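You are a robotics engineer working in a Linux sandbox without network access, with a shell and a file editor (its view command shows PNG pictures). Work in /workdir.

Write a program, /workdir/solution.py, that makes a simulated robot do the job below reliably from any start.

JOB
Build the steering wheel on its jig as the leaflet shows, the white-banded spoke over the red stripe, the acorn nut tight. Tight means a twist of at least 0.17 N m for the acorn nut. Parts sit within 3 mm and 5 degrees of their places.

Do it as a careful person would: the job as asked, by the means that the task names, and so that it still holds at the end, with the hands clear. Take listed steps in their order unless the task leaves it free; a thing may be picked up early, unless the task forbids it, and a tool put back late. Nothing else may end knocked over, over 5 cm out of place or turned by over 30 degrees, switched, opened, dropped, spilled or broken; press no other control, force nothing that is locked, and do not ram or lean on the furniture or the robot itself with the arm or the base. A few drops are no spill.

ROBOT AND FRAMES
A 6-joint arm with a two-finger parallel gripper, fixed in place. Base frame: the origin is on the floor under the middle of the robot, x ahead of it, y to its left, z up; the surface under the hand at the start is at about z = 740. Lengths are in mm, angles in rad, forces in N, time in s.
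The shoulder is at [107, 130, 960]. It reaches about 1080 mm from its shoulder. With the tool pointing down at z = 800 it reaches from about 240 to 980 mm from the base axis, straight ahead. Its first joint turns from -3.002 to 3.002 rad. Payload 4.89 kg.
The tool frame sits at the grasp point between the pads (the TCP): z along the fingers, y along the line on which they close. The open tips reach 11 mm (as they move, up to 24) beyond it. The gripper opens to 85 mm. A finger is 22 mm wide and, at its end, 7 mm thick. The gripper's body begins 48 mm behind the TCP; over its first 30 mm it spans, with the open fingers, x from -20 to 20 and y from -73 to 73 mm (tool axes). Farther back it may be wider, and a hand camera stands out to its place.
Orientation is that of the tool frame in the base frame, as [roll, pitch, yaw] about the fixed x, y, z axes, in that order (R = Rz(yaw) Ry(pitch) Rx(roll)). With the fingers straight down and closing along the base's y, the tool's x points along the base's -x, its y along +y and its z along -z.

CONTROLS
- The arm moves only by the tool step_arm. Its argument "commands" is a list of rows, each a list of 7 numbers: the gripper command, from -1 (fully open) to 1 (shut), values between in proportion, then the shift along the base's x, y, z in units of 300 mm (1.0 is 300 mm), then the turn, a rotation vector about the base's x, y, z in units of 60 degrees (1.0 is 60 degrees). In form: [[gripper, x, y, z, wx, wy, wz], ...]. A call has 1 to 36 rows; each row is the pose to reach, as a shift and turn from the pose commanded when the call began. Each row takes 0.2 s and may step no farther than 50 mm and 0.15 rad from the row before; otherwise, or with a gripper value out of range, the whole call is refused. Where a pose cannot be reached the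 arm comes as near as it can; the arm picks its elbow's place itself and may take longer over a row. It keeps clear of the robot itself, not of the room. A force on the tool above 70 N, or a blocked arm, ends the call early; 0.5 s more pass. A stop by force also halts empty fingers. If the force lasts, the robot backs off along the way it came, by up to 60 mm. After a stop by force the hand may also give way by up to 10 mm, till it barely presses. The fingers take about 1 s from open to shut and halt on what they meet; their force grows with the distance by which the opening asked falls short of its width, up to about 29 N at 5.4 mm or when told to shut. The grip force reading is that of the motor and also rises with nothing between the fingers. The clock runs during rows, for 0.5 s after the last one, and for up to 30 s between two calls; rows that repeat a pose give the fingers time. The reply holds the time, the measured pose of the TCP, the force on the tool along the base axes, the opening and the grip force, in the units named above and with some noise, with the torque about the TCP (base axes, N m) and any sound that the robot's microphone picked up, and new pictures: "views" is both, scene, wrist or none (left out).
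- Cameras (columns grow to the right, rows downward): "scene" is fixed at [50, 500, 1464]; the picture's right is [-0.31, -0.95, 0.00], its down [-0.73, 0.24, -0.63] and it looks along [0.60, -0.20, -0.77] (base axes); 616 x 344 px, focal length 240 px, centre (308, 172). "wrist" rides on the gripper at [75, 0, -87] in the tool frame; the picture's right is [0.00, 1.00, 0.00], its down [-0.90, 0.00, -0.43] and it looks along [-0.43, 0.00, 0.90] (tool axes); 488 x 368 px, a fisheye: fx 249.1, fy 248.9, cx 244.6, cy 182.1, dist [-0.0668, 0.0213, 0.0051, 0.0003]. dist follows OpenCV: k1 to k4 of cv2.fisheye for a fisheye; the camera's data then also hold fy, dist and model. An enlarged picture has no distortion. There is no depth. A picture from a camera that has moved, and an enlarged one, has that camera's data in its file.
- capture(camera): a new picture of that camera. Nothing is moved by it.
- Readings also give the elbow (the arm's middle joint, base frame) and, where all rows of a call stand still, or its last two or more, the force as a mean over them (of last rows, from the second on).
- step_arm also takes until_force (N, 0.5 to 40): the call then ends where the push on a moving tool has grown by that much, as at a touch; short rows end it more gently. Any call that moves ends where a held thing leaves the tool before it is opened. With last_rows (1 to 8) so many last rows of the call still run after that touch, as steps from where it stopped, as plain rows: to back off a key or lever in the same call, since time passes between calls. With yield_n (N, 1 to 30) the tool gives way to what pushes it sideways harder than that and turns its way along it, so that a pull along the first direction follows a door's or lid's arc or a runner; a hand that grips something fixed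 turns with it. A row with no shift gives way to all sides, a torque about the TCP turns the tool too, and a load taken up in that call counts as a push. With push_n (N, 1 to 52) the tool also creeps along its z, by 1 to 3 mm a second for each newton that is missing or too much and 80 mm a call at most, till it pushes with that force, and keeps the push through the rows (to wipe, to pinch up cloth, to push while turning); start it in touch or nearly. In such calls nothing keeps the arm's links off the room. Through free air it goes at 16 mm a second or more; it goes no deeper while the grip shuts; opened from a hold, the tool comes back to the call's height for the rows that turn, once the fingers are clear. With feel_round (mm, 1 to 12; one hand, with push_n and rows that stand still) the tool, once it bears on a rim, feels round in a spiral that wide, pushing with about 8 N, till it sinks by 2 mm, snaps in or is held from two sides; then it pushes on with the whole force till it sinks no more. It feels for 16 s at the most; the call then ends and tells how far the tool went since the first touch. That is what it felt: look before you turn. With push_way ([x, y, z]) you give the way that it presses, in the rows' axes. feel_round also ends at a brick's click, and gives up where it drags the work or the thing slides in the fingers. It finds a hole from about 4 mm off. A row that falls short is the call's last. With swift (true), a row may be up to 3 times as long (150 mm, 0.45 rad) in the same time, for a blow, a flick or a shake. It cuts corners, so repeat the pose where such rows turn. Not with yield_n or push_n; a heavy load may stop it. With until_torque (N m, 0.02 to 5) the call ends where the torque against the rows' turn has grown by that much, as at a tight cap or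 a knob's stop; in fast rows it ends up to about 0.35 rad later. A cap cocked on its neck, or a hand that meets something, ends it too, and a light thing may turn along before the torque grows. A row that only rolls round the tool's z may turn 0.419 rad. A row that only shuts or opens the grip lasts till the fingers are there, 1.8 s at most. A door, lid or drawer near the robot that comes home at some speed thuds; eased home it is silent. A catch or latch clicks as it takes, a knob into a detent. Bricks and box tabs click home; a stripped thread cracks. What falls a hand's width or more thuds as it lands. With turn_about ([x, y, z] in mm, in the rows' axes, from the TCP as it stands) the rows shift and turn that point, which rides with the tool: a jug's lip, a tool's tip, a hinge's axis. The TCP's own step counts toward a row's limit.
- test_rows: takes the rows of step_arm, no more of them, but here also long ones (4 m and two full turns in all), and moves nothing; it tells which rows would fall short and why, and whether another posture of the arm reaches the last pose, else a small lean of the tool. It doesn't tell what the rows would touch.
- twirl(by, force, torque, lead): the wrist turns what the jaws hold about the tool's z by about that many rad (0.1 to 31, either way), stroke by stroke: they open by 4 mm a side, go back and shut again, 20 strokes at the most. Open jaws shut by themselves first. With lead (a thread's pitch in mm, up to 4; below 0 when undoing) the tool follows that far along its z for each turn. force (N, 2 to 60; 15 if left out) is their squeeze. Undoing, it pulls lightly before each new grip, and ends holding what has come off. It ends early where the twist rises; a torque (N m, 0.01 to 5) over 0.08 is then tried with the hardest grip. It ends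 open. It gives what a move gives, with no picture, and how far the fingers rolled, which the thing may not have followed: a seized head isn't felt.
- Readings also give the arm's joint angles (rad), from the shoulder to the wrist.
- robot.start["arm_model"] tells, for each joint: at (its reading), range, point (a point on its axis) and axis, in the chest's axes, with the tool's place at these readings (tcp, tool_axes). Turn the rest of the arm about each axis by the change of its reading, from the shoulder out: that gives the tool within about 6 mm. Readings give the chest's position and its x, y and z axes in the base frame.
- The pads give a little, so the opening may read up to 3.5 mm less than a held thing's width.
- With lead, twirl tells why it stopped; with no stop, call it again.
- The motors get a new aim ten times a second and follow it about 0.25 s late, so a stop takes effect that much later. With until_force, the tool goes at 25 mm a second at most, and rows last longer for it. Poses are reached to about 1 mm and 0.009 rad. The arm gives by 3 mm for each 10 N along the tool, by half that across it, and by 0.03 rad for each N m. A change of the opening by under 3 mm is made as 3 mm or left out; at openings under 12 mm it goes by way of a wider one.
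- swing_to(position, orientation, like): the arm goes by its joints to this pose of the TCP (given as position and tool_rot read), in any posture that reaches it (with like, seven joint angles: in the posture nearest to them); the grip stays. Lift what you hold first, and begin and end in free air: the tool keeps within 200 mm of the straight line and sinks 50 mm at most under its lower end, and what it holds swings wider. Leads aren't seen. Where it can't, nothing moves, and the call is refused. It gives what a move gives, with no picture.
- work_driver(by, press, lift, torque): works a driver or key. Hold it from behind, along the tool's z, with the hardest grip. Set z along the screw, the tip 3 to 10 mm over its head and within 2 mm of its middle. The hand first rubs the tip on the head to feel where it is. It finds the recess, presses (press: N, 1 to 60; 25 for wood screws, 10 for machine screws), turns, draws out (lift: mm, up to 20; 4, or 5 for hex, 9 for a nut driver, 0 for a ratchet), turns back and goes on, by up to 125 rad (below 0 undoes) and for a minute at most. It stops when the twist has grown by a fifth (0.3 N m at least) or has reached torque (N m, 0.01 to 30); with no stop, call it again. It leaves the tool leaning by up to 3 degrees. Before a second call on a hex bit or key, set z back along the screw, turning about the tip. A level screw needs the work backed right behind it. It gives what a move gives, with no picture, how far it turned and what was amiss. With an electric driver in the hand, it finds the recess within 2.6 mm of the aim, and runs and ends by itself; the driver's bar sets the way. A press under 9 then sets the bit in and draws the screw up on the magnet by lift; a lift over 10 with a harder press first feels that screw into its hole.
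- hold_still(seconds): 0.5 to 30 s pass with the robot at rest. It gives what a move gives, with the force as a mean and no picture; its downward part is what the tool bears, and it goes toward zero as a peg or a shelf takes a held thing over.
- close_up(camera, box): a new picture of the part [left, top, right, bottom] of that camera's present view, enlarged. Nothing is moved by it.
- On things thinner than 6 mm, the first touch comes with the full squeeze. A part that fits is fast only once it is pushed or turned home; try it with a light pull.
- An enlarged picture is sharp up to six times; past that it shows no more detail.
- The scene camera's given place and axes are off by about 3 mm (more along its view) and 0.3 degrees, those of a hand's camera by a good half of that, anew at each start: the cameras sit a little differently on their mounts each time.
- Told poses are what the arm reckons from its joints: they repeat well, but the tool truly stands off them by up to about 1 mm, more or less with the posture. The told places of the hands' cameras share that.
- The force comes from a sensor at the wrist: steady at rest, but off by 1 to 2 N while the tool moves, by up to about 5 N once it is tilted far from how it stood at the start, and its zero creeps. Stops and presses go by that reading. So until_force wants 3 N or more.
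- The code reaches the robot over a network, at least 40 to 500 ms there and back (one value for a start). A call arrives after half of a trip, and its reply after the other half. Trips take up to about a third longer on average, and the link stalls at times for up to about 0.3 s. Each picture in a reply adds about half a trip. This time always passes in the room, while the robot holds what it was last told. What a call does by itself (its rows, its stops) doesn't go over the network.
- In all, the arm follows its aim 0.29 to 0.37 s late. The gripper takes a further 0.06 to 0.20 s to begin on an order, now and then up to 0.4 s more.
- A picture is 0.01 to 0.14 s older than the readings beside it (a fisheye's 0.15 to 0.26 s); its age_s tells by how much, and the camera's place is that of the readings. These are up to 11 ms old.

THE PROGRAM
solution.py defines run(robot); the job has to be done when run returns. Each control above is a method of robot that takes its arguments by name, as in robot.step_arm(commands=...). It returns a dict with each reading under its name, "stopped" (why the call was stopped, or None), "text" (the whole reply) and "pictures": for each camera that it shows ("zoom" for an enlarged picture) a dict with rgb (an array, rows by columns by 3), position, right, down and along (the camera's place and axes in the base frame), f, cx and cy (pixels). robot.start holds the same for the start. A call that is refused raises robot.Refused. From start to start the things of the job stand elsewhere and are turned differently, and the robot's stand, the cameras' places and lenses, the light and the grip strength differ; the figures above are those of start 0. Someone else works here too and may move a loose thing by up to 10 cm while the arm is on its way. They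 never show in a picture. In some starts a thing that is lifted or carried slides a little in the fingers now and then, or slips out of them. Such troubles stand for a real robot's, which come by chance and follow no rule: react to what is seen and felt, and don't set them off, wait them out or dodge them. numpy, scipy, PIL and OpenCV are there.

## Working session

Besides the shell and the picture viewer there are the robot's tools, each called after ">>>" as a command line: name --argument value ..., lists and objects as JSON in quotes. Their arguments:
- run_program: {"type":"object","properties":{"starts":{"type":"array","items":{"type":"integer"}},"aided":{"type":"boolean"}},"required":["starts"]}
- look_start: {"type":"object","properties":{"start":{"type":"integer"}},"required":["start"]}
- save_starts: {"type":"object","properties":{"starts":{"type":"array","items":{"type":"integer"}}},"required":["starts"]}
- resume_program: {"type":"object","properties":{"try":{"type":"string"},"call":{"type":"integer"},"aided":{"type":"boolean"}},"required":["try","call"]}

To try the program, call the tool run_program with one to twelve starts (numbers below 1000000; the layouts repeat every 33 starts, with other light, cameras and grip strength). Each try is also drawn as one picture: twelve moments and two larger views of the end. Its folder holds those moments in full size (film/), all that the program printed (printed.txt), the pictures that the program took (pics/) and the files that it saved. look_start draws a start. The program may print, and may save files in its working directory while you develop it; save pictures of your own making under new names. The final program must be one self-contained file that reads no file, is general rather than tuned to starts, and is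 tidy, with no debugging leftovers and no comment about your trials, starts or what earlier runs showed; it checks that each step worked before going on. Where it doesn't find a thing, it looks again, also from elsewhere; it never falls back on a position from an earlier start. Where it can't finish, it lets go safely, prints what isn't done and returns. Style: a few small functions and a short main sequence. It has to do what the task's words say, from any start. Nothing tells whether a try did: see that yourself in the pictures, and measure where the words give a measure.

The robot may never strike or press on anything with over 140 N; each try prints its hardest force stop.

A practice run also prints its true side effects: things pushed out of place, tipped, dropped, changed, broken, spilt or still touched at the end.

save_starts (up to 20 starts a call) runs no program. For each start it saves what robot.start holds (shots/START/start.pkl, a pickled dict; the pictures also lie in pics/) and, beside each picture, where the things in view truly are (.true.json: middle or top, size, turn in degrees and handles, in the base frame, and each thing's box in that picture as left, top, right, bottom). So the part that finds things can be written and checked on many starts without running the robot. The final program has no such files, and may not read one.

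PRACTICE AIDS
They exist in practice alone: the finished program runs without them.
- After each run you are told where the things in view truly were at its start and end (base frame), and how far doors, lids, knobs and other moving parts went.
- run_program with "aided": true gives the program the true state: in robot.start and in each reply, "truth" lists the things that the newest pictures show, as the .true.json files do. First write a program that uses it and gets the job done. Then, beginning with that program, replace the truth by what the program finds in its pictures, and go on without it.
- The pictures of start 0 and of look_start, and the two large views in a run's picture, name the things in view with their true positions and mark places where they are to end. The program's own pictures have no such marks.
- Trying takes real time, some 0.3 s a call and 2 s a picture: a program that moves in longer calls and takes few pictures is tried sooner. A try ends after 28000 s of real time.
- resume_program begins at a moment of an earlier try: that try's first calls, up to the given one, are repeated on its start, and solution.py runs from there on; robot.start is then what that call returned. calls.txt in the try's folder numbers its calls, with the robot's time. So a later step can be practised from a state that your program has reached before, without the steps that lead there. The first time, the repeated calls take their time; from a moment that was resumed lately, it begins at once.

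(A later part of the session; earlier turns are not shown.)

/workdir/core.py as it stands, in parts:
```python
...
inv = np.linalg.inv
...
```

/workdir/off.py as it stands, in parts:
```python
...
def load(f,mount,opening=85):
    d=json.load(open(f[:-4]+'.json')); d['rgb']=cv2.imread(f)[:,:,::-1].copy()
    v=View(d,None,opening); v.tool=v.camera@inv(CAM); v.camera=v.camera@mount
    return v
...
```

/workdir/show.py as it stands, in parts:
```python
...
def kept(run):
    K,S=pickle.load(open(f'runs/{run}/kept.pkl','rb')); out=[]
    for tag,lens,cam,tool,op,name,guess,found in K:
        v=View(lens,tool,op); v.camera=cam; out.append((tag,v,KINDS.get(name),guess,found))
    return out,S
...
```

```bash
cd /workdir && cat edges.py parts.py dev.py inj.py build.py pic.py rep2.py
```

```text
# ---------------------------------------------------------------- edge models and their fit

def arc(radius, first, last, count=25, centre=(0.0, 0.0)):
    angles = np.radians(np.linspace(first, last, count))
    return centre + radius * np.column_stack([np.cos(angles), np.sin(angles)])


def box(x0, x1, half):
    return np.array([[x0, -half], [x1, -half], [x1, half], [x0, half], [x0, -half]], float)


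def edge(path, z, spacing=1.5, foot=False):
    """Rows of point, tangent and the way from which the edge shows, along an anticlockwise path."""
    path = np.asarray(path, float)
    run = np.r_[0, np.cumsum(np.linalg.norm(np.diff(path, axis=0), axis=1))]
    count = max(2, int(run[-1] / spacing))
    along = (np.arange(count) + 0.5) * run[-1] / count

    def at(s):
        return np.column_stack([np.interp(s, run, path[:, 0]), np.interp(s, run, path[:, 1]), np.full(count, z)])

    tangent = at(along + 0.2) - at(along - 0.2)
    tangent /= np.linalg.norm(tangent, axis=1)[:, None]
    facing = np.cross(tangent, [0, 0, 1]) if foot else np.tile([0, 0, 1.0], (count, 1))
    return np.hstack([at(along), tangent, facing])


def circle(radius, z, centre=(0.0, 0.0), spacing=0.7, foot=False):
    return edge(arc(radius, 0, 360, 73, centre), z, spacing, foot)


def moved(T, edges):
    return np.hstack([apply(T, edges[:, :3]), edges[:, 3:6] @ T[:3, :3].T, edges[:, 6:] @ T[:3, :3].T])


def sixfold(edges):
    return np.vstack([moved(pose(yaw=k * np.pi / 3), edges) for k in range(6)])


def nearest_edges(view, pixels, normals, reach):
    """How far along its normal each pixel lies from a colour edge, and that edge's strength."""
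    steps = np.arange(-np.ceil(reach.max()) - 1, np.ceil(reach.max()) + 1.1, 0.5)
    across = pixels[:, None] + steps[:, None] * normals[:, None]
    tangents = (normals[:, ::-1] * [1, -1])[:, None]
    profile = sum(view.sample(across + shift * tangents) for shift in (-1.2, 0, 1.2)) / 3
    slope = np.linalg.norm(profile[:, 2:] - profile[:, :-2], axis=-1)
    before, here, after, steps = slope[:, :-2], slope[:, 1:-1], slope[:, 2:], steps[2:-2]
    nearness = np.maximum(0, 1 - (steps / (reach[:, None] + 0.5)) ** 2)
    worth = np.sqrt(here) * nearness * (here >= before) * (here >= after)
    best = np.arange(len(pixels)), worth.argmax(1)
    bend = np.maximum(2 * here[best] - before[best] - after[best], 1e-6)
    offset = steps[best[1]] + np.clip(0.25 * (after[best] - before[best]) / bend, -0.3, 0.3)
    return offset, here[best] * (worth[best] > 0)


def match(view, edges, T, mount, reach):
    """Pairs the model's visible edge points with edges in the picture; misfits are in mm."""
    points = apply(T, edges[:, :3])
    sight = view.camera[:3, 3] - points
    distance = np.linalg.norm(sight, axis=1)
    seen = view.shows(points) & ((edges[:, 6:] @ T[:3, :3].T * sight).sum(1) > 0.1 * distance)
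    if seen.sum() < 10:
        return None
    pixels = view.pixels(points[seen], mount)
    tangents = view.pixels(apply(T, edges[seen, :3] + 0.1 * edges[seen, 3:6]), mount) - pixels
    normals = tangents[:, ::-1] * [1, -1] / np.linalg.norm(tangents, axis=1)[:, None]
    size = np.linalg.norm(view.pixels(points[seen] + view.camera[:3, 0], mount) - pixels, axis=1)
    offset, strength = nearest_edges(view, pixels, normals, np.maximum(reach * size, 1.2))
    found = pixels + offset[:, None] * normals

    def misfit(T, mount):
        return ((view.pixels(apply(T, edges[seen, :3]), mount) - found) * normals).sum(1) / size

    return misfit, ramp(strength, 0.015, 0.07), 1 / size


def fit(views, edges, guess, doubt, reaches=(3, 2, 1.4, 1, 0.7, 0.5, 0.5), hints=None):
    """The pose that lays the edges on the pictures, the camera's misplacement, and the share of edges met.

    doubt holds how far each of the pose's six numbers may be off, then those of the camera, if it is to be fitted.
    hints give a pose for each view at which the first pairing is made.
    """
    doubt = np.array(doubt, float)
    change = np.zeros(len(doubt))

    def unpack(values):
        return guess @ nudge(values[:6]), nudge(values[6:]) if len(values) > 6 else np.eye(4)

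    share = 0.0
    for reach in reaches:
        pairs = [match(view, edges, *((hints[k], np.eye(4)) if hints else unpack(change)), reach)
                 for k, view in enumerate(views)]
        pairs, hints = [pair for pair in pairs if pair], None
        if not pairs:
            return guess, np.eye(4), 0.0
        trust, grain = (np.concatenate([pair[k] for pair in pairs]) for k in (1, 2))

        def misfits(values):
            T, mount = unpack(values)
            return np.concatenate([pair[0](T, mount) for pair in pairs])

        error = misfits(change)
        slopes = np.column_stack([(misfits(change + step) - error) * 1e3 for step in np.diag(doubt) / 1e3])
        scale = np.maximum(0.35 * reach, 0.4 * grain)
        step = np.zeros(len(doubt))
        for _ in range(4):
            weight = trust / (1 + ((error + slopes @ step) / scale) ** 2) / (3 * scale) ** 2
            step = -np.linalg.solve(slopes.T * weight @ slopes + np.eye(len(doubt)),
                                    slopes.T * weight @ error + change / doubt)
        change += step * doubt
        share = np.mean(trust * (np.abs(error + slopes @ step) < np.maximum(0.35, 0.8 * grain)))
    return *unpack(change), share


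def search(view, edges, guess, *spans):
    """The best of many poses round the guess; spans list the values to try for each of the six numbers."""
    blurred = cv2.GaussianBlur(view.log, (0, 0), 0.8)
    slopes = [cv2.Sobel(blurred, cv2.CV_32F, *order, scale=1 / 8) for order in ((1, 0), (0, 1))]
    edges = edges[::max(1, len(edges) // 300)]
    changes = np.stack(np.meshgrid(*spans), -1).reshape(-1, 6)
    poses = np.array([guess @ nudge(change) for change in changes])
    turned = edges.reshape(-1, 3, 3) @ poses[:, None, :3, :3].swapaxes(-1, -2)
    points = turned[:, :, 0] + poses[:, None, :3, 3]
    seen = view.shows(points) & ((turned[:, :, 2] * (view.camera[:3, 3] - points)).sum(-1) > 0)
    pixels = view.pixels(points)
    tangents = view.pixels(points + 0.1 * turned[:, :, 1]) - pixels
    tangents /= np.linalg.norm(tangents, axis=-1, keepdims=True) + 1e-9
    across, down = (cv2.remap(slope, pixels.astype(np.float32), None, cv2.INTER_LINEAR) for slope in slopes)
    strength = np.linalg.norm(across * tangents[..., 1:] - down * tangents[..., :1], axis=-1)
    scores = (np.tanh(strength / 0.08) * seen).sum(1) / np.maximum(seen.sum(1), 0.4 * len(edges))
    return poses[scores.argmax()]


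# ---------------------------------------------------------------- the parts (z = 0 is the underside)

class Kind:
    """outline and edges give its shape, and marks are the edges that show only when it lies the right way up.

    spots are where and how the tool can stand on it, the best first. The jaws close to width, on faces that end
    at top, with their tips at floor. key is the hole to be lined up.
    """

    def __init__(self, name, count, outline, height, edges, marks, spots, width, top, floor, key=(0, 0, 0)):
        self.name, self.count, self.height, self.spots = name, count, height, spots
        self.plain, self.marks, self.edges = np.vstack(edges), marks, np.vstack(edges + marks)
        self.width, self.top, self.floor, self.key = width, top, floor, key
        self.outline = edge(np.vstack([outline, outline[:1]]), 0, 3)[:, :3]


class Part:
    def __init__(self, kind, T):
        self.kind, self.pose = kind, T
        self.king, self.tipped, self.hold = False, False, None

    def outline(self):
        return apply(self.pose, self.kind.outline)


def spoke_kind():
    side = np.array([[-87.5, 9], [-53, 9], [-51, 7], [-42, 5.5], [-33, 8], [-18, 5.7], [-13, 7], [-11.5, 9], [30, 9],
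                     [32, 7], [42, 5.7], [60, 7.6], [72, 8.3], [82.5, 6.8], [87.5, 2.6]])
    edges = [edge(box(-87.4, -53, 8.85), 18), edge(box(-11.4, 30.2, 8.85), 18),
             edge([[-53, 9], [-87.5, 9], [-87.5, -9], [-53, -9]], 0, 3, True),
             edge([[30, 9], [-11.5, 9]], 0, 3, True), edge([[-11.5, -9], [30, -9]], 0, 3, True),
             edge(np.vstack([[[68, 8.1]], side[-3:], side[:-4:-1] * [1, -1], [[68, -8.1]]]), 9, 2)]
    spots = [pose(x, 0, 0, yaw) for x in (9, 0, 19) for yaw in (np.pi, 0)]
    outline, hole = np.vstack([side * [1, -1], side[::-1]]), circle(3.3, 18, (-72, 0), 0.8)
    return Kind('spoke', 6, outline, 18, edges, [hole], spots, 18, 18, 1.5, (-72, 0, 0))


def felloe_kind():
    def bow(radius, first, last):
        return arc(radius, first, last, 25, (-114, 0))

    outline = np.vstack([bow(130, -29.75, 29.75), bow(98, 29.75, -29.75)])
    foot = np.vstack([bow(130, 5, 29.75), bow(98, 29.75, 6.5)])
    edges = [edge(np.vstack([outline, outline[:1]]), 18, 3),
             edge(foot, 0, 5, True), edge(foot[::-1] * [1, -1], 0, 5, True),
             *(circle(4.1, 18, centre, 0.5) for centre in arc(114, -17, 17, 2, (-114, 0)))]
    inlay = [edge(bow(radius, -29, 29), 18, 2) for radius in (121, 125)]
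    spots = [pose(-114) @ pose(yaw=np.radians(angle)) @ pose(114, 0, 0, yaw)
             for angle in (0, 8, -8, 16, -16, 23, -23) for yaw in (np.pi / 2, -np.pi / 2)]
    return Kind('felloe', 6, outline, 18, edges, inlay, spots, 32, 18, 1.5)


def plate_kind():
    edges = [circle(47, 4, spacing=3), circle(18, 14.5, spacing=1.5), circle(6.5, 15, spacing=0.5)]
    spots = [pose(yaw=angle) for angle in np.radians(np.arange(0, 360, 15))]
    return Kind('hub plate', 1, arc(47, 0, 350, 36), 15, edges, [], spots, 36, 15, 5.2)


def nut_kind():
    corners = arc(12 / np.cos(np.pi / 6), 30, 390, 7)
    shoulder = edge(corners, 14, 0.8, True)
    shoulder[:, 8] = 0.6
    spots = [pose(yaw=angle) for angle in np.radians(np.arange(30, 390, 60))]
    return Kind('acorn nut', 1, corners[:-1], 26, [shoulder, edge(corners, 0, 0.8, True)], [], spots, 24, 14, 1.5)


SPOKE, FELLOE, PLATE, NUT = spoke_kind(), felloe_kind(), plate_kind(), nut_kind()
JIG_EDGES = sixfold(np.vstack([circle(2.5, 34, (33, 0)), edge(arc(47, 16, 44), 37, 2),
                               edge(arc(98, 7, 53, 5), 29, 3), edge(arc(130, 6, 54, 5), 29, 3),
                               *(circle(3.5, 40, centre, 1) for centre in arc(114, -17, 17, 2))]))


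# ---------------------------------------------------------------- finding parts

CELL = 2.0
MAP_SIZE = (450.0, 780.0)
MAP = grid(pose(), *MAP_SIZE, CELL, 0)
RADIUS = np.hypot(MAP[..., 0], MAP[..., 1])
BENCH_TOP = (MAP[..., 0] > -226) & (np.abs(MAP[..., 1]) < 680)
UNCLUTTERED = BENCH_TOP & (MAP[..., 0] < 225)


def cells(jig, points):
    """Column and row of points on the bench's map, which has the jig in its middle and x along the stripe."""
    return (apply(inv(jig), points)[..., :2] + MAP_SIZE) / CELL


def tint(view, jig, points):
    """How much redder and how much yellower than the bare bench the view shows the points."""
    bench = grid(jig, 200, 640, 10, 0).reshape(-1, 3)
    bench = bench[view.shows(bench) & (np.linalg.norm(bench - jig[:3, 3], axis=1) > 160)]
    bench = bench[np.argsort(np.linalg.norm(bench - view.camera[:3, 3], axis=1))[:1200]]
    bare = np.median(-np.diff(view.sample(view.pixels(bench[None]))), (0, 1)) if len(bench) else 0
    return -np.diff(view.sample(view.pixels(points))) - bare


def chart(views, jig):
    """The views' tints laid on the bench's map, and how steeply the best of them looks down on each cell."""
    points = grid(jig, *MAP_SIZE, CELL, 15)
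    total, weight, steepest = np.zeros((*points.shape[:2], 2)), np.full(points.shape[:2], 1e-9), 0
    for view in views:
        sight = view.camera[:3, 3] - points
        steep = sight[..., 2] / np.linalg.norm(sight, axis=-1)
        steep *= (steep > 0.55) & view.shows(points)
        total += tint(view, jig, points) * steep[..., None] ** 10
        weight += steep ** 10
        steepest = np.maximum(steepest, steep)
    return (total / weight[..., None]).astype(np.float32), steepest


def coloured(tints):
    """How surely the tints are those of wood or brass."""
    return ramp(np.hypot(1.4 * np.maximum(tints[..., 0], 0), tints[..., 1]), 0.05, 0.12)


def brassy(tints):
    return ramp(tints[..., 1], 0.3, 0.45)


def disc(radius):
    return cv2.getStructuringElement(cv2.MORPH_ELLIPSE, (2 * int(radius / CELL) + 1,) * 2)


def fill(image, corners, value):
    return cv2.fillPoly(image, [np.round(corners * 8).astype(np.int32)], value, shift=3)


def shapes(kind, colour, middles, least):
    """Cells among the middles round which the kind's outline stands out in colour: (score, column, row, yaw)."""
    half = int((np.linalg.norm(kind.outline, axis=1).max() + 12) / CELL)
    colour = colour.astype(np.float32)
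    best, turns = np.zeros_like(colour), np.zeros_like(colour)
    for yaw in np.radians(np.arange(0, {SPOKE: 180, FELLOE: 360}.get(kind, 1), 4)):
        inside = fill(np.zeros((2 * half + 1,) * 2, np.uint8), apply(pose(yaw=yaw), kind.outline)[:, :2] / CELL + half, 1)
        around = cv2.dilate(inside, disc(10)) - cv2.dilate(inside, disc(4))
        score = cv2.filter2D(colour, -1, inside / inside.sum() - 0.8 * around / around.sum(), borderType=cv2.BORDER_CONSTANT)
        turns[score > best] = yaw
        best = np.maximum(best, score)
    rows, columns = np.nonzero((best == cv2.dilate(best, disc(14))) & (best > least) & middles)
    return [(best[r, c], c, r, turns[r, c]) for r, c in zip(rows, columns)]


def detect(tints, steep, open_cells, jig):
    """The parts that lie in the open cells of the map."""
    open_cells = open_cells & (steep > 0)
    if not open_cells.any():
        return []
    left, top, width, height = cv2.boundingRect(open_cells.astype(np.uint8))
    window = np.s_[top:top + height, left:left + width]
    brass, wood = (colour(tints[window]) * open_cells[window] for colour in (brassy, coloured))
    found = [(score + bonus, kind, column, row, yaw)
             for kind, colour, bonus in ((PLATE, brass, 1), (FELLOE, wood, 0), (SPOKE, wood, 0), (NUT, brass, 0.2))
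             for score, column, row, yaw in shapes(kind, colour, (open_cells & (steep > 0.72))[window], 0.5)]
    parts, taken = [], ~open_cells
    for score, kind, column, row, yaw in sorted(found, key=lambda item: -item[0]):
        part = Part(kind, jig @ pose(*(np.array([left + column, top + row]) * CELL - MAP_SIZE), 0, yaw))
        area = fill(np.zeros(taken.shape, np.uint8), cells(jig, part.outline()), 1) > 0
        if taken[area].mean() < 0.2:
            parts.append(part)
            taken = taken | area
    return parts


def contrast(view, marks):
    """By how much each colour is brighter on the outer side of each mark than on its inner side."""
    sides = marks[:, :3] + np.multiply.outer([-1.5, 1.5], np.cross(marks[:, 3:6], marks[:, 6:]))
    inside, outside = view.sample(view.pixels(sides))
    return outside - inside


def nut_lie(view, jig, place):
    """Matches the nut's silhouette: its place, and whether it is tipped. If so, its dome leans along x."""
    ground, ways = grid(place, 26, 26, 0.5, 13), arc(1, 0, 345, 24)
    yellow = tint(view, jig, ground)[..., 1]
    seen = (ground[yellow >= 0.4 * np.percentile(yellow, 90), :2] @ ways.T).max(0)
    dome = [np.c_[arc(11.5 * np.cos(up), 0, 340, 18), np.full(18, 12 * np.sin(up))] for up in span(0.6, 0.3) + 0.9]
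    body = np.vstack([NUT.outline, NUT.outline - [0, 0, 14], *dome])
    eye, results = view.camera[:3, 3], []
    for tilt, yaw, spin in product(np.radians([0, 90, 110, 130, 155, 180]), span(3.1, 0.1), (0, np.pi / 6)):
        lie = pose(0, 0, 12 if tilt else 14, yaw, tilt) @ pose(yaw=spin)
        rays = apply(place @ lie, body) - eye
        misfit = seen - ((eye + rays * (TABLE + 13 - eye[2]) / rays[:, 2:])[:, :2] @ ways.T).max(0)
        shift = misfit @ ways / 12
        error = np.std(misfit - ways @ shift)
        if tilt > 3:
            hole = moved(pose(*shift) @ place @ lie @ pose(z=-14, roll=np.pi), circle(6, 0))
            error += 0.2 - 0.4 * (np.percentile(contrast(view, hole)[:, 1], 25) > 0.2)
        results.append((error, tilt, yaw, *shift))
    _, tilt, yaw, *shift = min(results)
    return (pose(*shift) @ place @ pose(yaw=yaw), True) if tilt else (place, False)


def refine(view, jig, part):
    """Sets the lying part's exact pose, and from near by its way up; tells whether the view bears the part out."""
    kind = part.kind
    turns = {SPOKE: np.r_[span(0.06, 0.03), span(0.06, 0.03) + np.pi], FELLOE: span(0.08, 0.04),
             NUT: span(0.5, 0.1), PLATE: 0}[kind]
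    tries = [search(view, kind.plain, part.pose, span(7.5 if kind is SPOKE else 4.5, 1.5), span(4.5, 1.5), 0, 0, 0, turn)
             for turn in np.split(np.atleast_1d(turns), 2 if kind is SPOKE else 1)]
    fits = [fit([view], kind.plain, T, [3, 3, 0.3, 0.001, 0.001, 0.1], (2, 1.4, 1, 0.7, 0.5)) for T in tries]
    T, _, share = max(fits, key=lambda result: result[2])
    near = np.linalg.norm((view.camera - T)[:3, 3]) < 230
    marked = kind.marks and np.median(np.linalg.norm(contrast(view, moved(T, np.vstack(kind.marks))), axis=1))
    upright = marked > (0.5 if kind is SPOKE else 0.16) if kind.marks else share > 0.42
    fitted = share > 0.42 or near and upright
    if fitted:
        part.pose = flat(T)
        part.king = kind is SPOKE and np.median(tint(view, jig, grid(part.pose @ pose(54), 6, 4, 1, 14))[..., 0]) < 0.08
    if near:
        part.tipped = not upright
    if near and kind is NUT and share < 0.7:
        part.pose, part.tipped = nut_lie(view, jig, part.pose)
    part.seen = '%.2f %.2f' % (share, marked or 9)  #D
    return fitted


import pickle
KEPT = []
def note(*a):
    with open('dev.txt', 'a') as f: print(*a, file=f)
def keep(tag, view, name, guess, found):
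    KEPT.append((tag, view.lens, view.camera, view.tool, view.opening, name, guess, found))
def local(bench, T):
    L = inv(bench.jig) @ T
    return '(%.0f %.0f %.0fd)' % (L[0, 3], L[1, 3], np.degrees(yaw_of(L)))
STATES = {}
def checkpoint(bench, name):
    if name in STATES: return
    note(name, bench.arm.reply['time'])
    f = lambda ps: [(p.kind.name, p.pose, p.king, p.hold) for p in ps]
    STATES[name] = dict(jig=bench.jig, mount=bench.arm.mount, eyes=bench.arm.eyes, loose=f(bench.loose), built=f(bench.built), time=bench.arm.reply['time'], leaflet=bench.leaflet.astype(np.float16) if not STATES else None)
def dump():
    pickle.dump((KEPT, STATES), open('kept.pkl', 'wb'))
INJECT = 0.0
RNG = np.random.default_rng()
def inject(bench, part, goal):
    """dev: open the fingers at a random moment of the carry"""
    part.drops = getattr(part, 'drops', 0)
    if RNG.random() >= INJECT or DROPPED.count((len(bench.built))) >= 1: return
    DROPPED.append(len(bench.built))
    arm = bench.arm; rows = []
    real = arm.follow
    arm.follow = lambda poses, **o: rows.extend(poses)
    bench.travel(goal)
    del arm.follow
    ks = [k for k in range(1, max(2, len(rows) - 3))]
    near = [k for k in ks if np.linalg.norm((rows[k + 1] - bench.jig)[:2, 3]) < 220]
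    k = int(RNG.choice(near if near and RNG.random() < 0.4 else ks[:30]))
    cmds = []
    for i, T in enumerate(rows[:k + 4]):
        turn = Rotation.from_matrix(T[:3, :3] @ arm.tool[:3, :3].T).as_rotvec()
        cmds.append([1.0 if i < k else 1 - (part.kind.width + 8) / 42.5, *((T - arm.tool)[:3, 3] / 300).tolist(), *(turn / np.radians(60)).tolist()])
    arm.grip = cmds[-1][0]
    arm.read(arm.robot.step_arm(commands=cmds))
    raise Trouble('INJECTED drop')
DROPPED = []
INJECT = 0.6
import sys
final = 'final' in sys.argv
s = ''.join(open(f).read() for f in ('core.py', 'edges.py', 'parts.py', 'bench.py', 'main.py'))
if final:
    s = ''.join(l for l in s.splitlines(True) if not l.rstrip().endswith('#D'))
else:
    s += open('dev.py').read()
    for extra in sys.argv[1:]: s += open(extra).read()
open('solution.py', 'w').write(s)
compile(s, 'solution.py', 'exec')
"""pic.py RUN:time[+k] ... -> m.png (k-th capture after that time)"""
import sys,glob,cv2,json,numpy as np
def after(run,t,k=0):
    ts=[float(l.split()[1]) for l in open(f'runs/{run}/calls.txt') if 'capture' in l]
    fs=sorted(glob.glob(f'runs/{run}/pics/*_wrist.png'),key=lambda f:int(f.split('/')[-1].split('_')[0]))[1:]
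    i=next(i for i,x in enumerate(ts) if x>t)+k
    return fs[i],ts[i]
if __name__=='__main__':
    ims=[]
    for a in sys.argv[1:]:
        run,t=a.split(':'); t,*k=t.split('+'); f,tt=after(run,float(t),int(k[0]) if k else 0)
        im=cv2.imread(f); cv2.putText(im,f'{run} {tt}',(5,15),0,.5,(0,255,255)); ims.append(im)
    n=3 if len(ims)>4 else 2
    while len(ims)%n and len(ims)>1: ims.append(ims[0]*0)
    cv2.imwrite('m.png',np.vstack([np.hstack(ims[i:i+n]) for i in range(0,len(ims),n)]))
import sys,re
d=sys.argv[1]; a=sys.argv[2] if len(sys.argv)>2 else ''; n=int(sys.argv[3]) if len(sys.argv)>3 else 60
L=open(f'runs/{d}/dev.txt').read().split('\n')
i=next(k for k,l in enumerate(L) if l.startswith(a))
out=[]
for l in L[i:]:
    if re.match(r'  (in hand|down|pressed [-0-9.]+ True $)',l) and 'MOVED' not in l: continue
    l=re.sub(r'\| stopped in row.*(one|got)','',l).replace('the arm was stopped on its way: ','').replace('; the commanded pose is now the measured one','')
    out.append(l[:150])
print('\n'.join(out[:n]))
```

```bash
cd /workdir; ls runs | tail -5; ls runs/* | tail -20
```

```text
025_start17
025_start18
025_start6
025_start8
025_start9

runs/025_start8:
calls.txt
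dev.txt
film
film.png
kept.pkl
pics
printed.txt
solution.py

runs/025_start9:
calls.txt
dev.txt
film
film.png
kept.pkl
pics
printed.txt
solution.py
```

```bash
cd /workdir && python pic.py 025_start9:1620 025_start9:1620+1 025_start9:1620+2 025_start9:1620+3 025_start9:1620+4 025_start9:1620+5; grep -n "TROUBLE\|STRAY\|^felloe\|^spoke\|^hub\|^acorn" runs/025_start9/dev.txt | tail -50 | cut -c1-170
```

```text
284:  STRAY look [] 1815.4
285:  STRAY look [] 1835.2
291:  TROUBLE the felloe 6 was not found | None (0 -415 90d) 290 1900.4
293:  STRAY look [] 1919.5
294:  STRAY look [(0.59, 'felloe', '(-114 -166 -108d)')] 1919.5
296:  STRAY felloe (-114 -166 -108d) 26 [ -1. -16.  25.]
298:  TROUBLE the felloe is not in the fingers | None (-129 -160 154d) 51 1944.1
300:  STRAY look [] 1964.2
301:  STRAY look [] 1964.2
302:  STRAY look [] 1984.2
308:  TROUBLE the felloe 6 was not found | None (0 -415 90d) 289 2049.4
310:  STRAY look [] 2068.4
311:  STRAY look [(0.58, 'felloe', '(-116 -162 -116d)')] 2068.4
313:  STRAY felloe (-116 -162 -116d) 26 [ -1. -16.  25.]
315:  TROUBLE the felloe is not in the fingers | None (-130 -155 -34d) 51 2096.2
317:  STRAY look [] 2115.8
318:  STRAY look [] 2115.8
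319:  STRAY look [] 2135.6
325:  TROUBLE the felloe 6 was not found | None (0 -416 90d) 290 2200.9
327:  STRAY look [] 2220.3
328:  STRAY look [(0.55, 'felloe', '(-110 -154 56d)')] 2220.3
330:  STRAY felloe (-110 -154 56d) 26 [-1. 16. 25.]
332:  TROUBLE the felloe is not in the fingers | None (-126 -151 153d) 51 2244.6
334:  STRAY look [] 2265.1
335:  STRAY look [] 2265.1
336:  STRAY look [] 2284.8
343:  TROUBLE the felloe 6 was not found | None (0 -415 90d) 290 2381.8
345:  STRAY look [] 2400.8
346:  STRAY look [(0.53, 'felloe', '(-108 -152 52d)')] 2400.8
348:  STRAY felloe (-108 -152 52d) 26 [-1. 16. 25.]
350:  TROUBLE the felloe is not in the fingers | None (-123 -147 -31d) 51 2428.1
352:  STRAY look [] 2448.1
353:  STRAY look [] 2448.1
354:  STRAY look [] 2467.9
360:  TROUBLE the felloe 6 was not found | None (-0 -415 90d) 290 2533.4
362:  STRAY look [] 2552.5
363:  STRAY look [(0.45, 'felloe', '(-106 -152 48d)')] 2552.5
365:  STRAY felloe (-106 -152 48d) 26 [-1. 16. 25.]
367:  TROUBLE the felloe is not in the fingers | None (-120 -146 145d) 51 2576.7
369:  STRAY look [] 2596.9
370:  STRAY look [] 2596.9
371:  STRAY look [] 2616.6
377:  TROUBLE the felloe 6 was not found | None (-0 -416 90d) 290 2681.7
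379:  STRAY look [] 2701.0
380:  STRAY look [(0.44, 'felloe', '(-104 -150 44d)')] 2701.0
382:  STRAY felloe (-104 -150 44d) 26 [-1. 12. 26.]
384:  TROUBLE the felloe is not in the fingers | None (-115 -147 141d) 53 2725.3
386:  STRAY look [(0.41, 'felloe', '(-96 -164 48d)')] 2746.0
388:  STRAY felloe (-96 -164 48d) 26 [ -1. -16.  25.]
390:  TROUBLE the felloe is not in the fingers | None (-86 -178 131d) 51 2768.9
```

View /workdir/m.png

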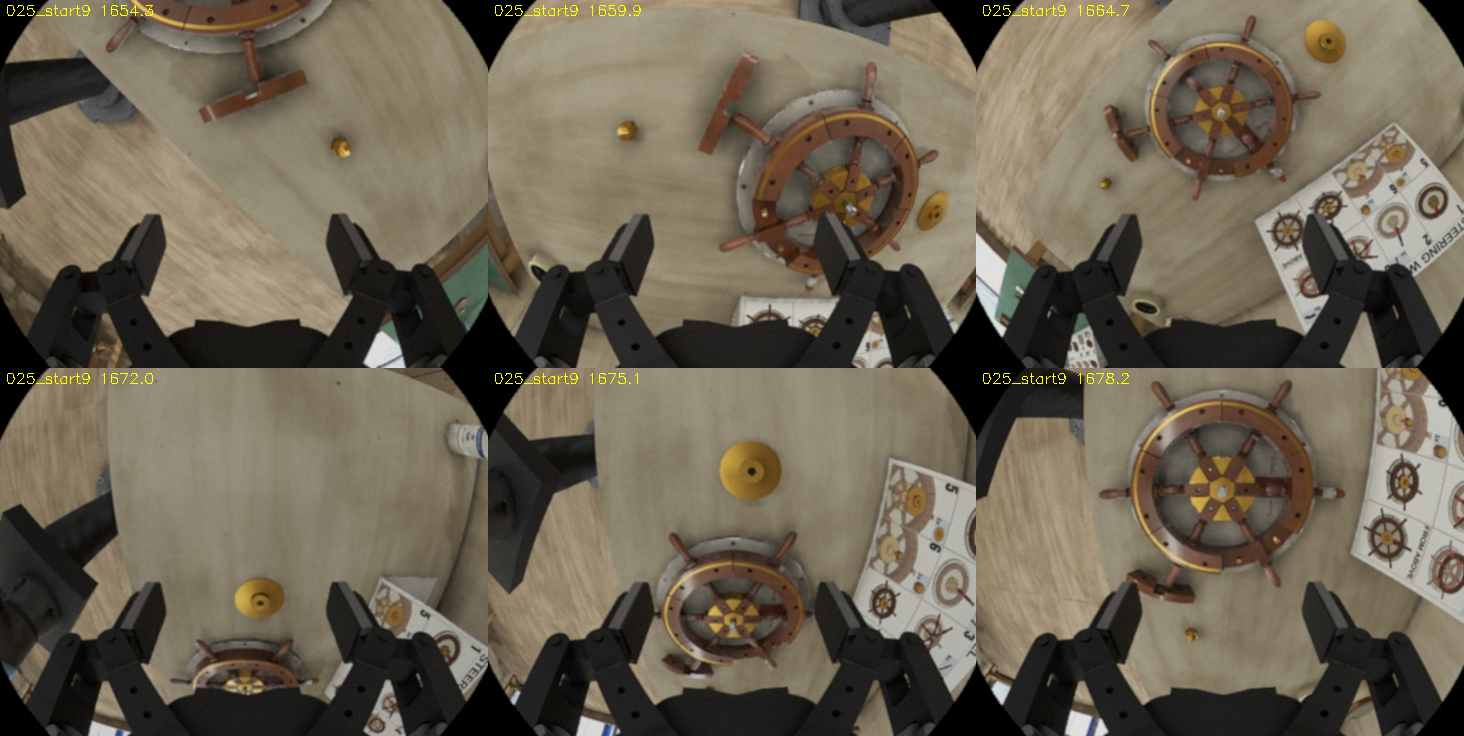

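```bash
cd /workdir && python rep2.py 025_start17 'hub plate' 90
```

```text
hub plate 971.4
 approach hub plate (121 -242 0d) insert [-0. -0. 28.] 54 seen 0.81 9.00 
 approach hub plate (121 -240 -0d) insert [-0. -0. 28.] 54 seen 0.74 9.00 
  gripped 36.0 5.0 [0.2, 0.4, 0.4] 984.2
  TROUBLE INJECTED drop | None (12 -24 137d) 109 988.4
  COUNT 14 []
  changed [0.06, 0.06, 0.1, 0.14, 0.09, 0.65, 0.08, 0.03, 0.03, 0.01, 0.04, 0.59]
  CHECK felloe (57 -99 -60d)
  pressed 5.2 True HIGH
  WORKED in [-0.8 -0.4 -2.1] [1.0, 0.3, 4.7] None
  pressed 5.8 True HIGH
  WORKED in [ 0.  -0.3 -2.7] [2.4, -0.3, 2.2] None
  pressed 6.0 True HIGH
  WORKED in [ 0.  -0.4 -3.1] [0.5, -1.4, 2.7] None
  pressed 5.8 True HIGH
  TROUBLE the felloe does not go home | None (55 -95 -150d) 73 1049.5
  COUNT 13 ['felloe']
  STRAY look [(0.43, 'felloe', '(50 -88 124d)'), (0.38, 'felloe', '(76 -72 -52d)')] 1071.1
  pressed 37.0 True HIGH
  STRAY felloe (50 -88 124d) 37 [-0.  0. 25.]
  gripped 0.0 10.5 [0.7, -0.5, 8.9] 1094.2
  TROUBLE the felloe is not in the fingers | None (51 -88 -146d) 75 1094.2
  COUNT 13 ['felloe']
  STRAY look [(0.38, 'felloe', '(52 -88 124d)')] 1114.0
  pressed 35.9 True HIGH
  STRAY felloe (52 -88 124d) 36 [ 0. -0. 25.]
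  gripped 0.0 11.0 [-1.0, 0.4, 10.9] 1137.8
  TROUBLE the felloe is not in the fingers | None (52 -88 34d) 75 1137.8
  COUNT 13 ['felloe']
  STRAY look [] 1155.0
  STRAY look [] 1155.0
  STRAY look [] 1175.8
  changed [0.07, 0.07, 0.09, 0.09, 0.05, 0.61, 0.07, 0.03, 0.02, 0.02, 0.04]
  CHECK spoke (53 -91 -60d)
  pressed 12.7 True HIGH
  WORKED in [ 0.5 -0.4  0.2] [-0.5, -0.3, 3.3] None
  pressed 12.8 True HIGH
  WORKED in [-0.4  0.2 -0.3] [0.0, 0.1, 4.2] None
  pressed 12.9 True HIGH
  WORKED in [ 0.2  0.2 -0.2] [-0.4, 0.0, 4.2] None
  pressed 12.9 True HIGH
  TROUBLE the spoke does not go home | None (57 -99 119d) 77 1226.2
  COUNT 12 ['spoke', 'felloe']
  STRAY look [(0.49, 'spoke', '(62 -106 124d)')] 1243.3
  pressed 32.6 True HIGH
  STRAY spoke (62 -106 124d) 33 [ 9. -0. 26.]
  TROUBLE the fingers met something on their way to the spoke  (57 -99 -56d) 75 1267.4
  COUNT 12 ['spoke', 'felloe']
  STRAY look [(0.46, 'spoke', '(62 -106 124d)'), (0.45, 'spoke', '(50 -88 124d)'), (0.4, 'spoke', '(32 -62 124d)')] 1290.8
  pressed 32.6 True HIGH
  STRAY spoke (62 -106 124d) 33 [-0. -0. 26.]
  TROUBLE the fingers met something on their way to the spoke  (62 -106 -56d) 74 1314.9
  COUNT 12 ['spoke', 'felloe']
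  STRAY look [(0.5, 'spoke', '(60 -106 124d)'), (0.4, 'spoke', '(32 -62 124d)')] 1337.9
  pressed 33.4 True HIGH
  STRAY spoke (60 -106 124d) 33 [19. -0. 26.]
  TROUBLE the fingers met something on their way to the spoke  (49 -90 -56d) 76 1361.5
  COUNT 12 ['spoke', 'felloe']
  STRAY look [(0.51, 'spoke', '(60 -106 124d)')] 1384.2
  pressed 33.4 True HIGH
  STRAY spoke (60 -106 124d) 33 [ 9.  0. 26.]
  TROUBLE the fingers met something on their way to the spoke  (55 -98 124d) 76 1403.8
  COUNT 12 ['spoke', 'felloe']
  STRAY look [(0.49, 'spoke', '(62 -108 124d)')] 1421.0
  pressed 32.4 True HIGH
  STRAY spoke (62 -108 124d) 32 [13. -3. 29.]
  TROUBLE the fingers met something on their way to the spoke  (58 -95 -56d) 78 1445.5
  COUNT 12 ['spoke', 'felloe']
  STRAY look [(0.47, 'spoke', '(62 -106 124d)'), (0.44, 'spoke', '(50 -88 124d)')] 1468.4
  pressed 32.8 True HIGH
  STRAY spoke (62 -106 124d) 33 [27. -0. 28.]
  TROUBLE the fingers met something on their way to the spoke  (46 -84 -56d) 77 1492.7
  COUNT 12 ['spoke', 'felloe']
  STRAY look [(0.44, 'spoke', '(62 -106 124d)'), (0.43, 'spoke', '(50 -88 124d)')] 1515.8
  pressed 32.5 True HIGH
  STRAY spoke (62 -106 124d) 33 [19. -3. 28.]
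  TROUBLE the fingers met something on their way to the spoke  (54 -88 -56d) 77 1540.1
  COUNT 12 ['spoke', 'felloe']
  STRAY look [(0.47, 'spoke', '(62 -108 124d)'), (0.43, 'spoke', '(50 -88 124d)')] 1563.0
  pressed 32.4 True HIGH
  STRAY spoke (62 -108 124d) 32 [ 5.  0. 27.]
  TROUBLE the fingers met something on their way to the spoke  (59 -104 124d) 73 1582.8
  COUNT 12 ['spoke', 'felloe']
  STRAY look [(0.49, 'spoke', '(62 -108 124d)')] 1600.0
  pressed 32.2 True HIGH
  STRAY spoke (62 -108 124d) 32 [19.  0. 26.]
  TROUBLE the fingers met something on their way to the spoke  (51 -92 124d) 76 1619.6
  COUNT 12 ['spoke', 'felloe']
  STRAY look [(0.5, 'spoke', '(62 -108 124d)')] 1636.8
  pressed 32.2 True HIGH
```

```bash
cd /workdir && python rep2.py 025_start15 'acorn nut' 30; python rep2.py 025_start16 'hub plate' 30
```

```text
acorn nut 1342.0
 approach acorn nut (170 -62 -15d) insert [-0. -0. 25.] 42 seen 0.70 9.00 
 approach acorn nut (169 -62 -13d) insert [-0. -0. 25.] 42 seen 0.90 9.00 
  gripped 24.1 2.0 [1.7, 0.0, 0.4] 1356.3
  TROUBLE INJECTED drop | None (1 0 152d) 108 1361.0
  COUNT 13 ['acorn nut']
  STRAY look [(0.71, 'acorn nut', '(50 -46 0d)')] 1379.8
  pressed 9.4 True HIGH
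  STRAY acorn nut (50 -46 0d) 9 None
  TROUBLE the acorn nut lies where it cannot be gripped | None (50 -46 150d) 79 1396.1
  COUNT 13 ['acorn nut']
  STRAY look [(0.62, 'acorn nut', '(50 -46 0d)')] 1415.6
  pressed 9.7 True HIGH
  STRAY acorn nut (50 -46 0d) 10 None
  TROUBLE the acorn nut lies where it cannot be gripped | None (50 -46 150d) 80 1431.7
  COUNT 13 ['acorn nut']
  STRAY look [(0.63, 'acorn nut', '(52 -46 0d)')] 1451.3
  pressed 10.0 True HIGH
  STRAY acorn nut (52 -46 0d) 10 None
  TROUBLE the acorn nut lies where it cannot be gripped | None (52 -46 150d) 80 1467.1
  COUNT 13 ['acorn nut']
  STRAY look [(0.67, 'acorn nut', '(50 -46 0d)')] 1486.8
  pressed 9.6 True HIGH
  STRAY acorn nut (50 -46 0d) 10 None
  TROUBLE the acorn nut lies where it cannot be gripped | None (50 -46 151d) 79 1502.8
  COUNT 13 ['acorn nut']
  STRAY look [(0.7, 'acorn nut', '(50 -48 0d)')] 1522.4
  pressed 9.4 True HIGH
  STRAY acorn nut (50 -48 0d) 9 None
  TROUBLE the acorn nut lies where it cannot be gripped | None (50 -48 151d) 80 1538.7
hub plate 1315.7
 approach hub plate (160 -167 0d) insert [-0. -0. 28.] 54 seen 0.69 9.00 
 approach hub plate (160 -167 0d) insert [-0. -0. 28.] 54 seen 0.76 9.00 
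  gripped 35.5 5.2 [-0.4, 0.3, 1.8] 1328.1
  TROUBLE INJECTED drop | None (-1 -0 145d) 110 1332.2
  COUNT 13 ['hub plate']
  STRAY look [(0.97, 'hub plate', '(90 -94 0d)')] 1349.0
  pressed 46.4 True HIGH
  STRAY hub plate (90 -94 0d) 46 [-0.  0. 28.]
  gripped 35.5 5.6 [-0.1, 1.0, 0.7] 1368.9
  set down at (140 -280 0d)
  changed [0.21, 0.05, 0.17, 0.28, 0.24, 0.03, 0.01, 0.2, 0.02, 0.03, 0.33, 0.04]
 approach hub plate (140 -280 0d) insert [-0. -0. 28.] 54 seen - 
  LOST from sight 2 1
  SURVEY
  SURVEY
 approach hub plate (147 -273 0d) insert [-0.  0. 28.] 54 seen 0.45 9.00 
 approach hub plate (147 -273 0d) set_down [-0.  0. 28.] 54 seen 0.21 9.00 tipped
  TROUBLE the fingers met something on their way to the hub plate  (146 -273 90d) 47 1452.1
  COUNT 13 ['acorn nut']
  STRAY look [] 1468.7
  STRAY look [] 1468.7
  STRAY look [] 1485.6
  changed [0.36, 0.04, 0.21, 0.12, 0.13, 0.02, 0.0, 0.19, 0.03, 0.02, 0.32, 0.03]
 approach hub plate (146 -282 1d) insert [-0. -0. 28.] 54 seen 0.56 9.00 
 approach hub plate (146 -282 1d) set_down [-0.  0. 28.] 54 seen 0.31 9.00 tipped
  TROUBLE the fingers met something on their way to the hub plate  (146 -281 151d) 46 1502.9
  COUNT 13 ['acorn nut']
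  STRAY look [] 1521.0
  STRAY look [] 1521.0
```

```bash
cd /workdir && python - <<'E'
import pickle,numpy as np
K,S=pickle.load(open('runs/025_start16/kept.pkl','rb'))
for n,s in S.items():
    J=np.linalg.inv(s['jig'])
    print(n,s['time'],[(k,(J@p)[:2,3].round()) for k,p,_,_ in s['loose'] if k in('acorn nut','hub plate')])
E
python pic.py 025_start16:1315 025_start16:1333 025_start16:1333+1 025_start16:1333+2 025_start16:1370 025_start16:1370+1
```

```text
king spoke 49.0 [('hub plate', array([ 159., -166.])), ('acorn nut', array([ 134., -273.]))]
spoke 2 86.5 [('hub plate', array([ 159., -166.])), ('acorn nut', array([ 134., -273.]))]
spoke 3 131.3 [('hub plate', array([ 159., -166.])), ('acorn nut', array([ 134., -273.]))]
spoke 4 177.3 [('hub plate', array([ 159., -166.])), ('acorn nut', array([ 134., -273.]))]
spoke 5 231.1 [('hub plate', array([ 159., -166.])), ('acorn nut', array([ 134., -273.]))]
spoke 6 276.1 [('hub plate', array([ 159., -166.])), ('acorn nut', array([ 134., -273.]))]
felloe 1 448.5 [('acorn nut', array([ 134., -273.])), ('hub plate', array([ 159., -166.]))]
felloe 2 709.4 [('hub plate', array([ 159., -168.])), ('acorn nut', array([ 134., -272.]))]
felloe 3 917.6 [('acorn nut', array([ 134., -272.])), ('hub plate', array([ 160., -166.]))]
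felloe 4 960.9 [('acorn nut', array([ 134., -272.])), ('hub plate', array([ 160., -166.]))]
felloe 5 1104.5 [('hub plate', array([ 160., -166.])), ('acorn nut', array([ 134., -273.]))]
felloe 6 1150.6 [('hub plate', array([ 160., -166.])), ('acorn nut', array([ 134., -273.]))]
hub plate 1315.7 [('hub plate', array([ 160., -167.])), ('acorn nut', array([ 135., -274.]))]
```

View /workdir/m.png

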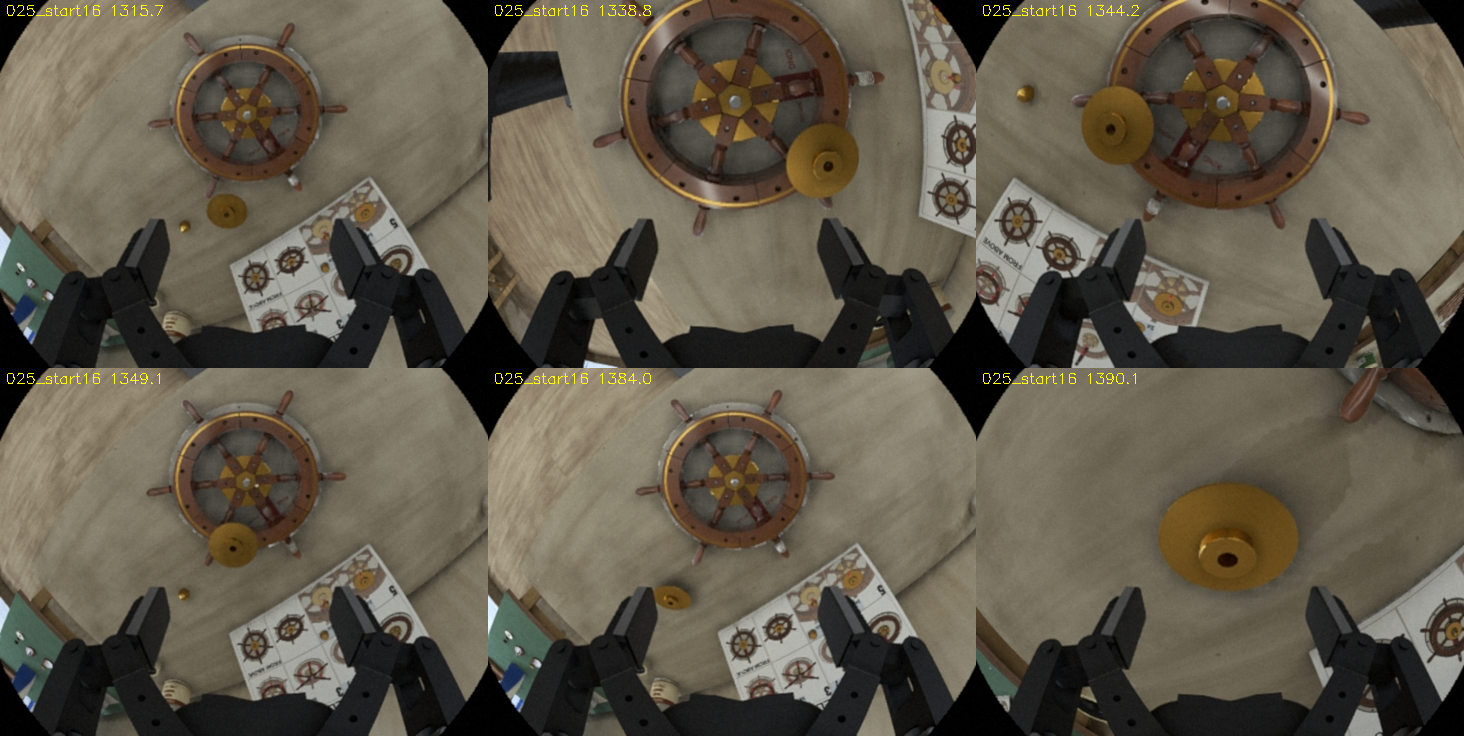

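```bash
cd /workdir && python pic.py 025_start17:989 025_start17:989+1 025_start17:1050 025_start17:1050+1 025_start15:1362 025_start15:1362+1; grep -n "refused" runs/025_*/dev.txt | cut -c1-250
```

```text
runs/025_start17/dev.txt:53:  TROUBLE a move was refused: row 1 steps farther than a row can; nothing moved | None (-100 203 38d) 78 316.1
```

View /workdir/m.png

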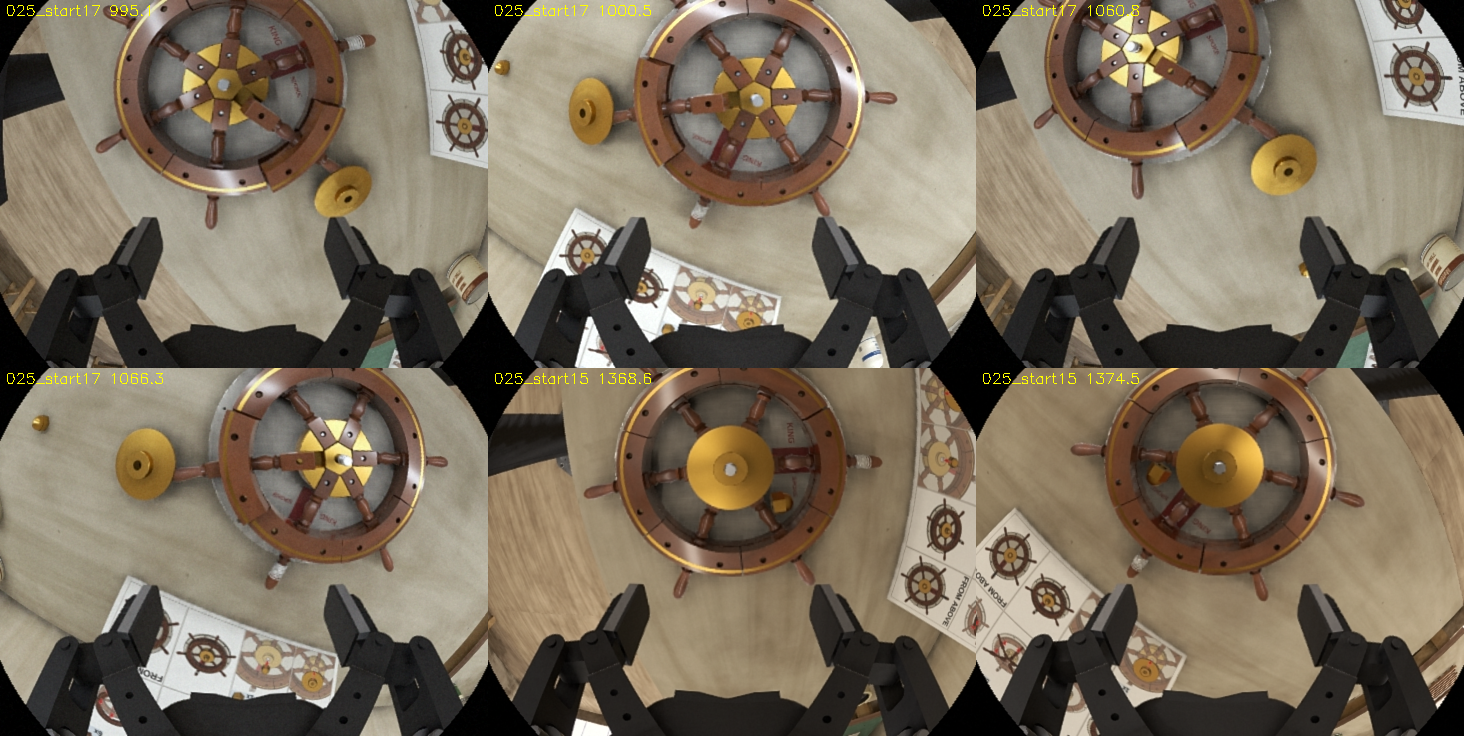

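```bash
cd /workdir && sed -n 40,58p runs/025_start17/dev.txt | cut -c1-200; awk '$2>300 && $2<320' runs/025_start17/calls.txt | cut -c1-200
```

```text
  pressed -0.9 True 
spoke 3 239.2
 approach spoke (120 -300 -139d) insert [ 9. -0. 26.] 36 seen 0.84 2.36 
 approach spoke (119 -300 -139d) insert [ 9. -0. 26.] 36 seen 0.75 2.04 
  gripped 18.0 1.3 [0.2, 0.3, 0.4] 252.6
  in hand [ 0.1  0.1 -0. ] [ 0.  0. -3.] 0.72 
  TROUBLE INJECTED drop | None (-42 66 -81d) 108 261.8
  COUNT 13 ['spoke']
  STRAY look [(0.48, 'spoke', '(-40 52 64d)'), (0.45, 'spoke', '(-20 92 64d)')] 282.9
  pressed 22.0 True HIGH
  STRAY spoke (-40 52 64d) 22 [25. -0. 27.]
  gripped 18.0 8.8 [0.7, -1.2, 0.2] 306.9
  set down at (-80 220 -153d)
  TROUBLE a move was refused: row 1 steps farther than a row can; nothing moved | None (-100 203 38d) 78 316.1
  set down at (-80 220 -153d)
  COUNT 14 []
  changed [0.09, 0.03]
 approach spoke (-76 211 -129d) insert [ 9. -0. 26.] 36 seen 0.93 0.81 
 approach spoke (-76 211 -129d) insert [ 9. -0. 26.] 36 seen 0.90 2.36 
141 303.3 s step_arm
142 305.4 s step_arm
143 306.9 s step_arm
144 308.2 s step_arm
145 316.1 s step_arm
146 317.4 s step_arm
147 318.6 s step_arm
148 319.5 s step_arm
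```

```bash
cd /workdir && cat ed.py && cp -r . /tmp/wd_backup_025 2>/dev/null || true; mkdir -p old3 && cp core.py edges.py parts.py bench.py main.py dev.py old3/; du -sh /tmp/wd_backup_025; df -h /tmp /workdir | cat
```

```text
def sub(f, a, b, n=1):
    s=open(f).read(); assert s.count(a)>=1, (f,a); open(f,'w').write(s.replace(a,b) if n==0 else s.replace(a,b,n))
def cut(f, a, b, new):
    s=open(f).read(); i=s.index(a); j=s.index(b,i) if b else len(s); open(f,'w').write(s[:i]+new+s[j:])
3.8G	/tmp/wd_backup_025
Filesystem      Size  Used Avail Use% Mounted on
/dev/vda        252G   11G   71G  14% /
/dev/vda        252G   11G   71G  14% /
```

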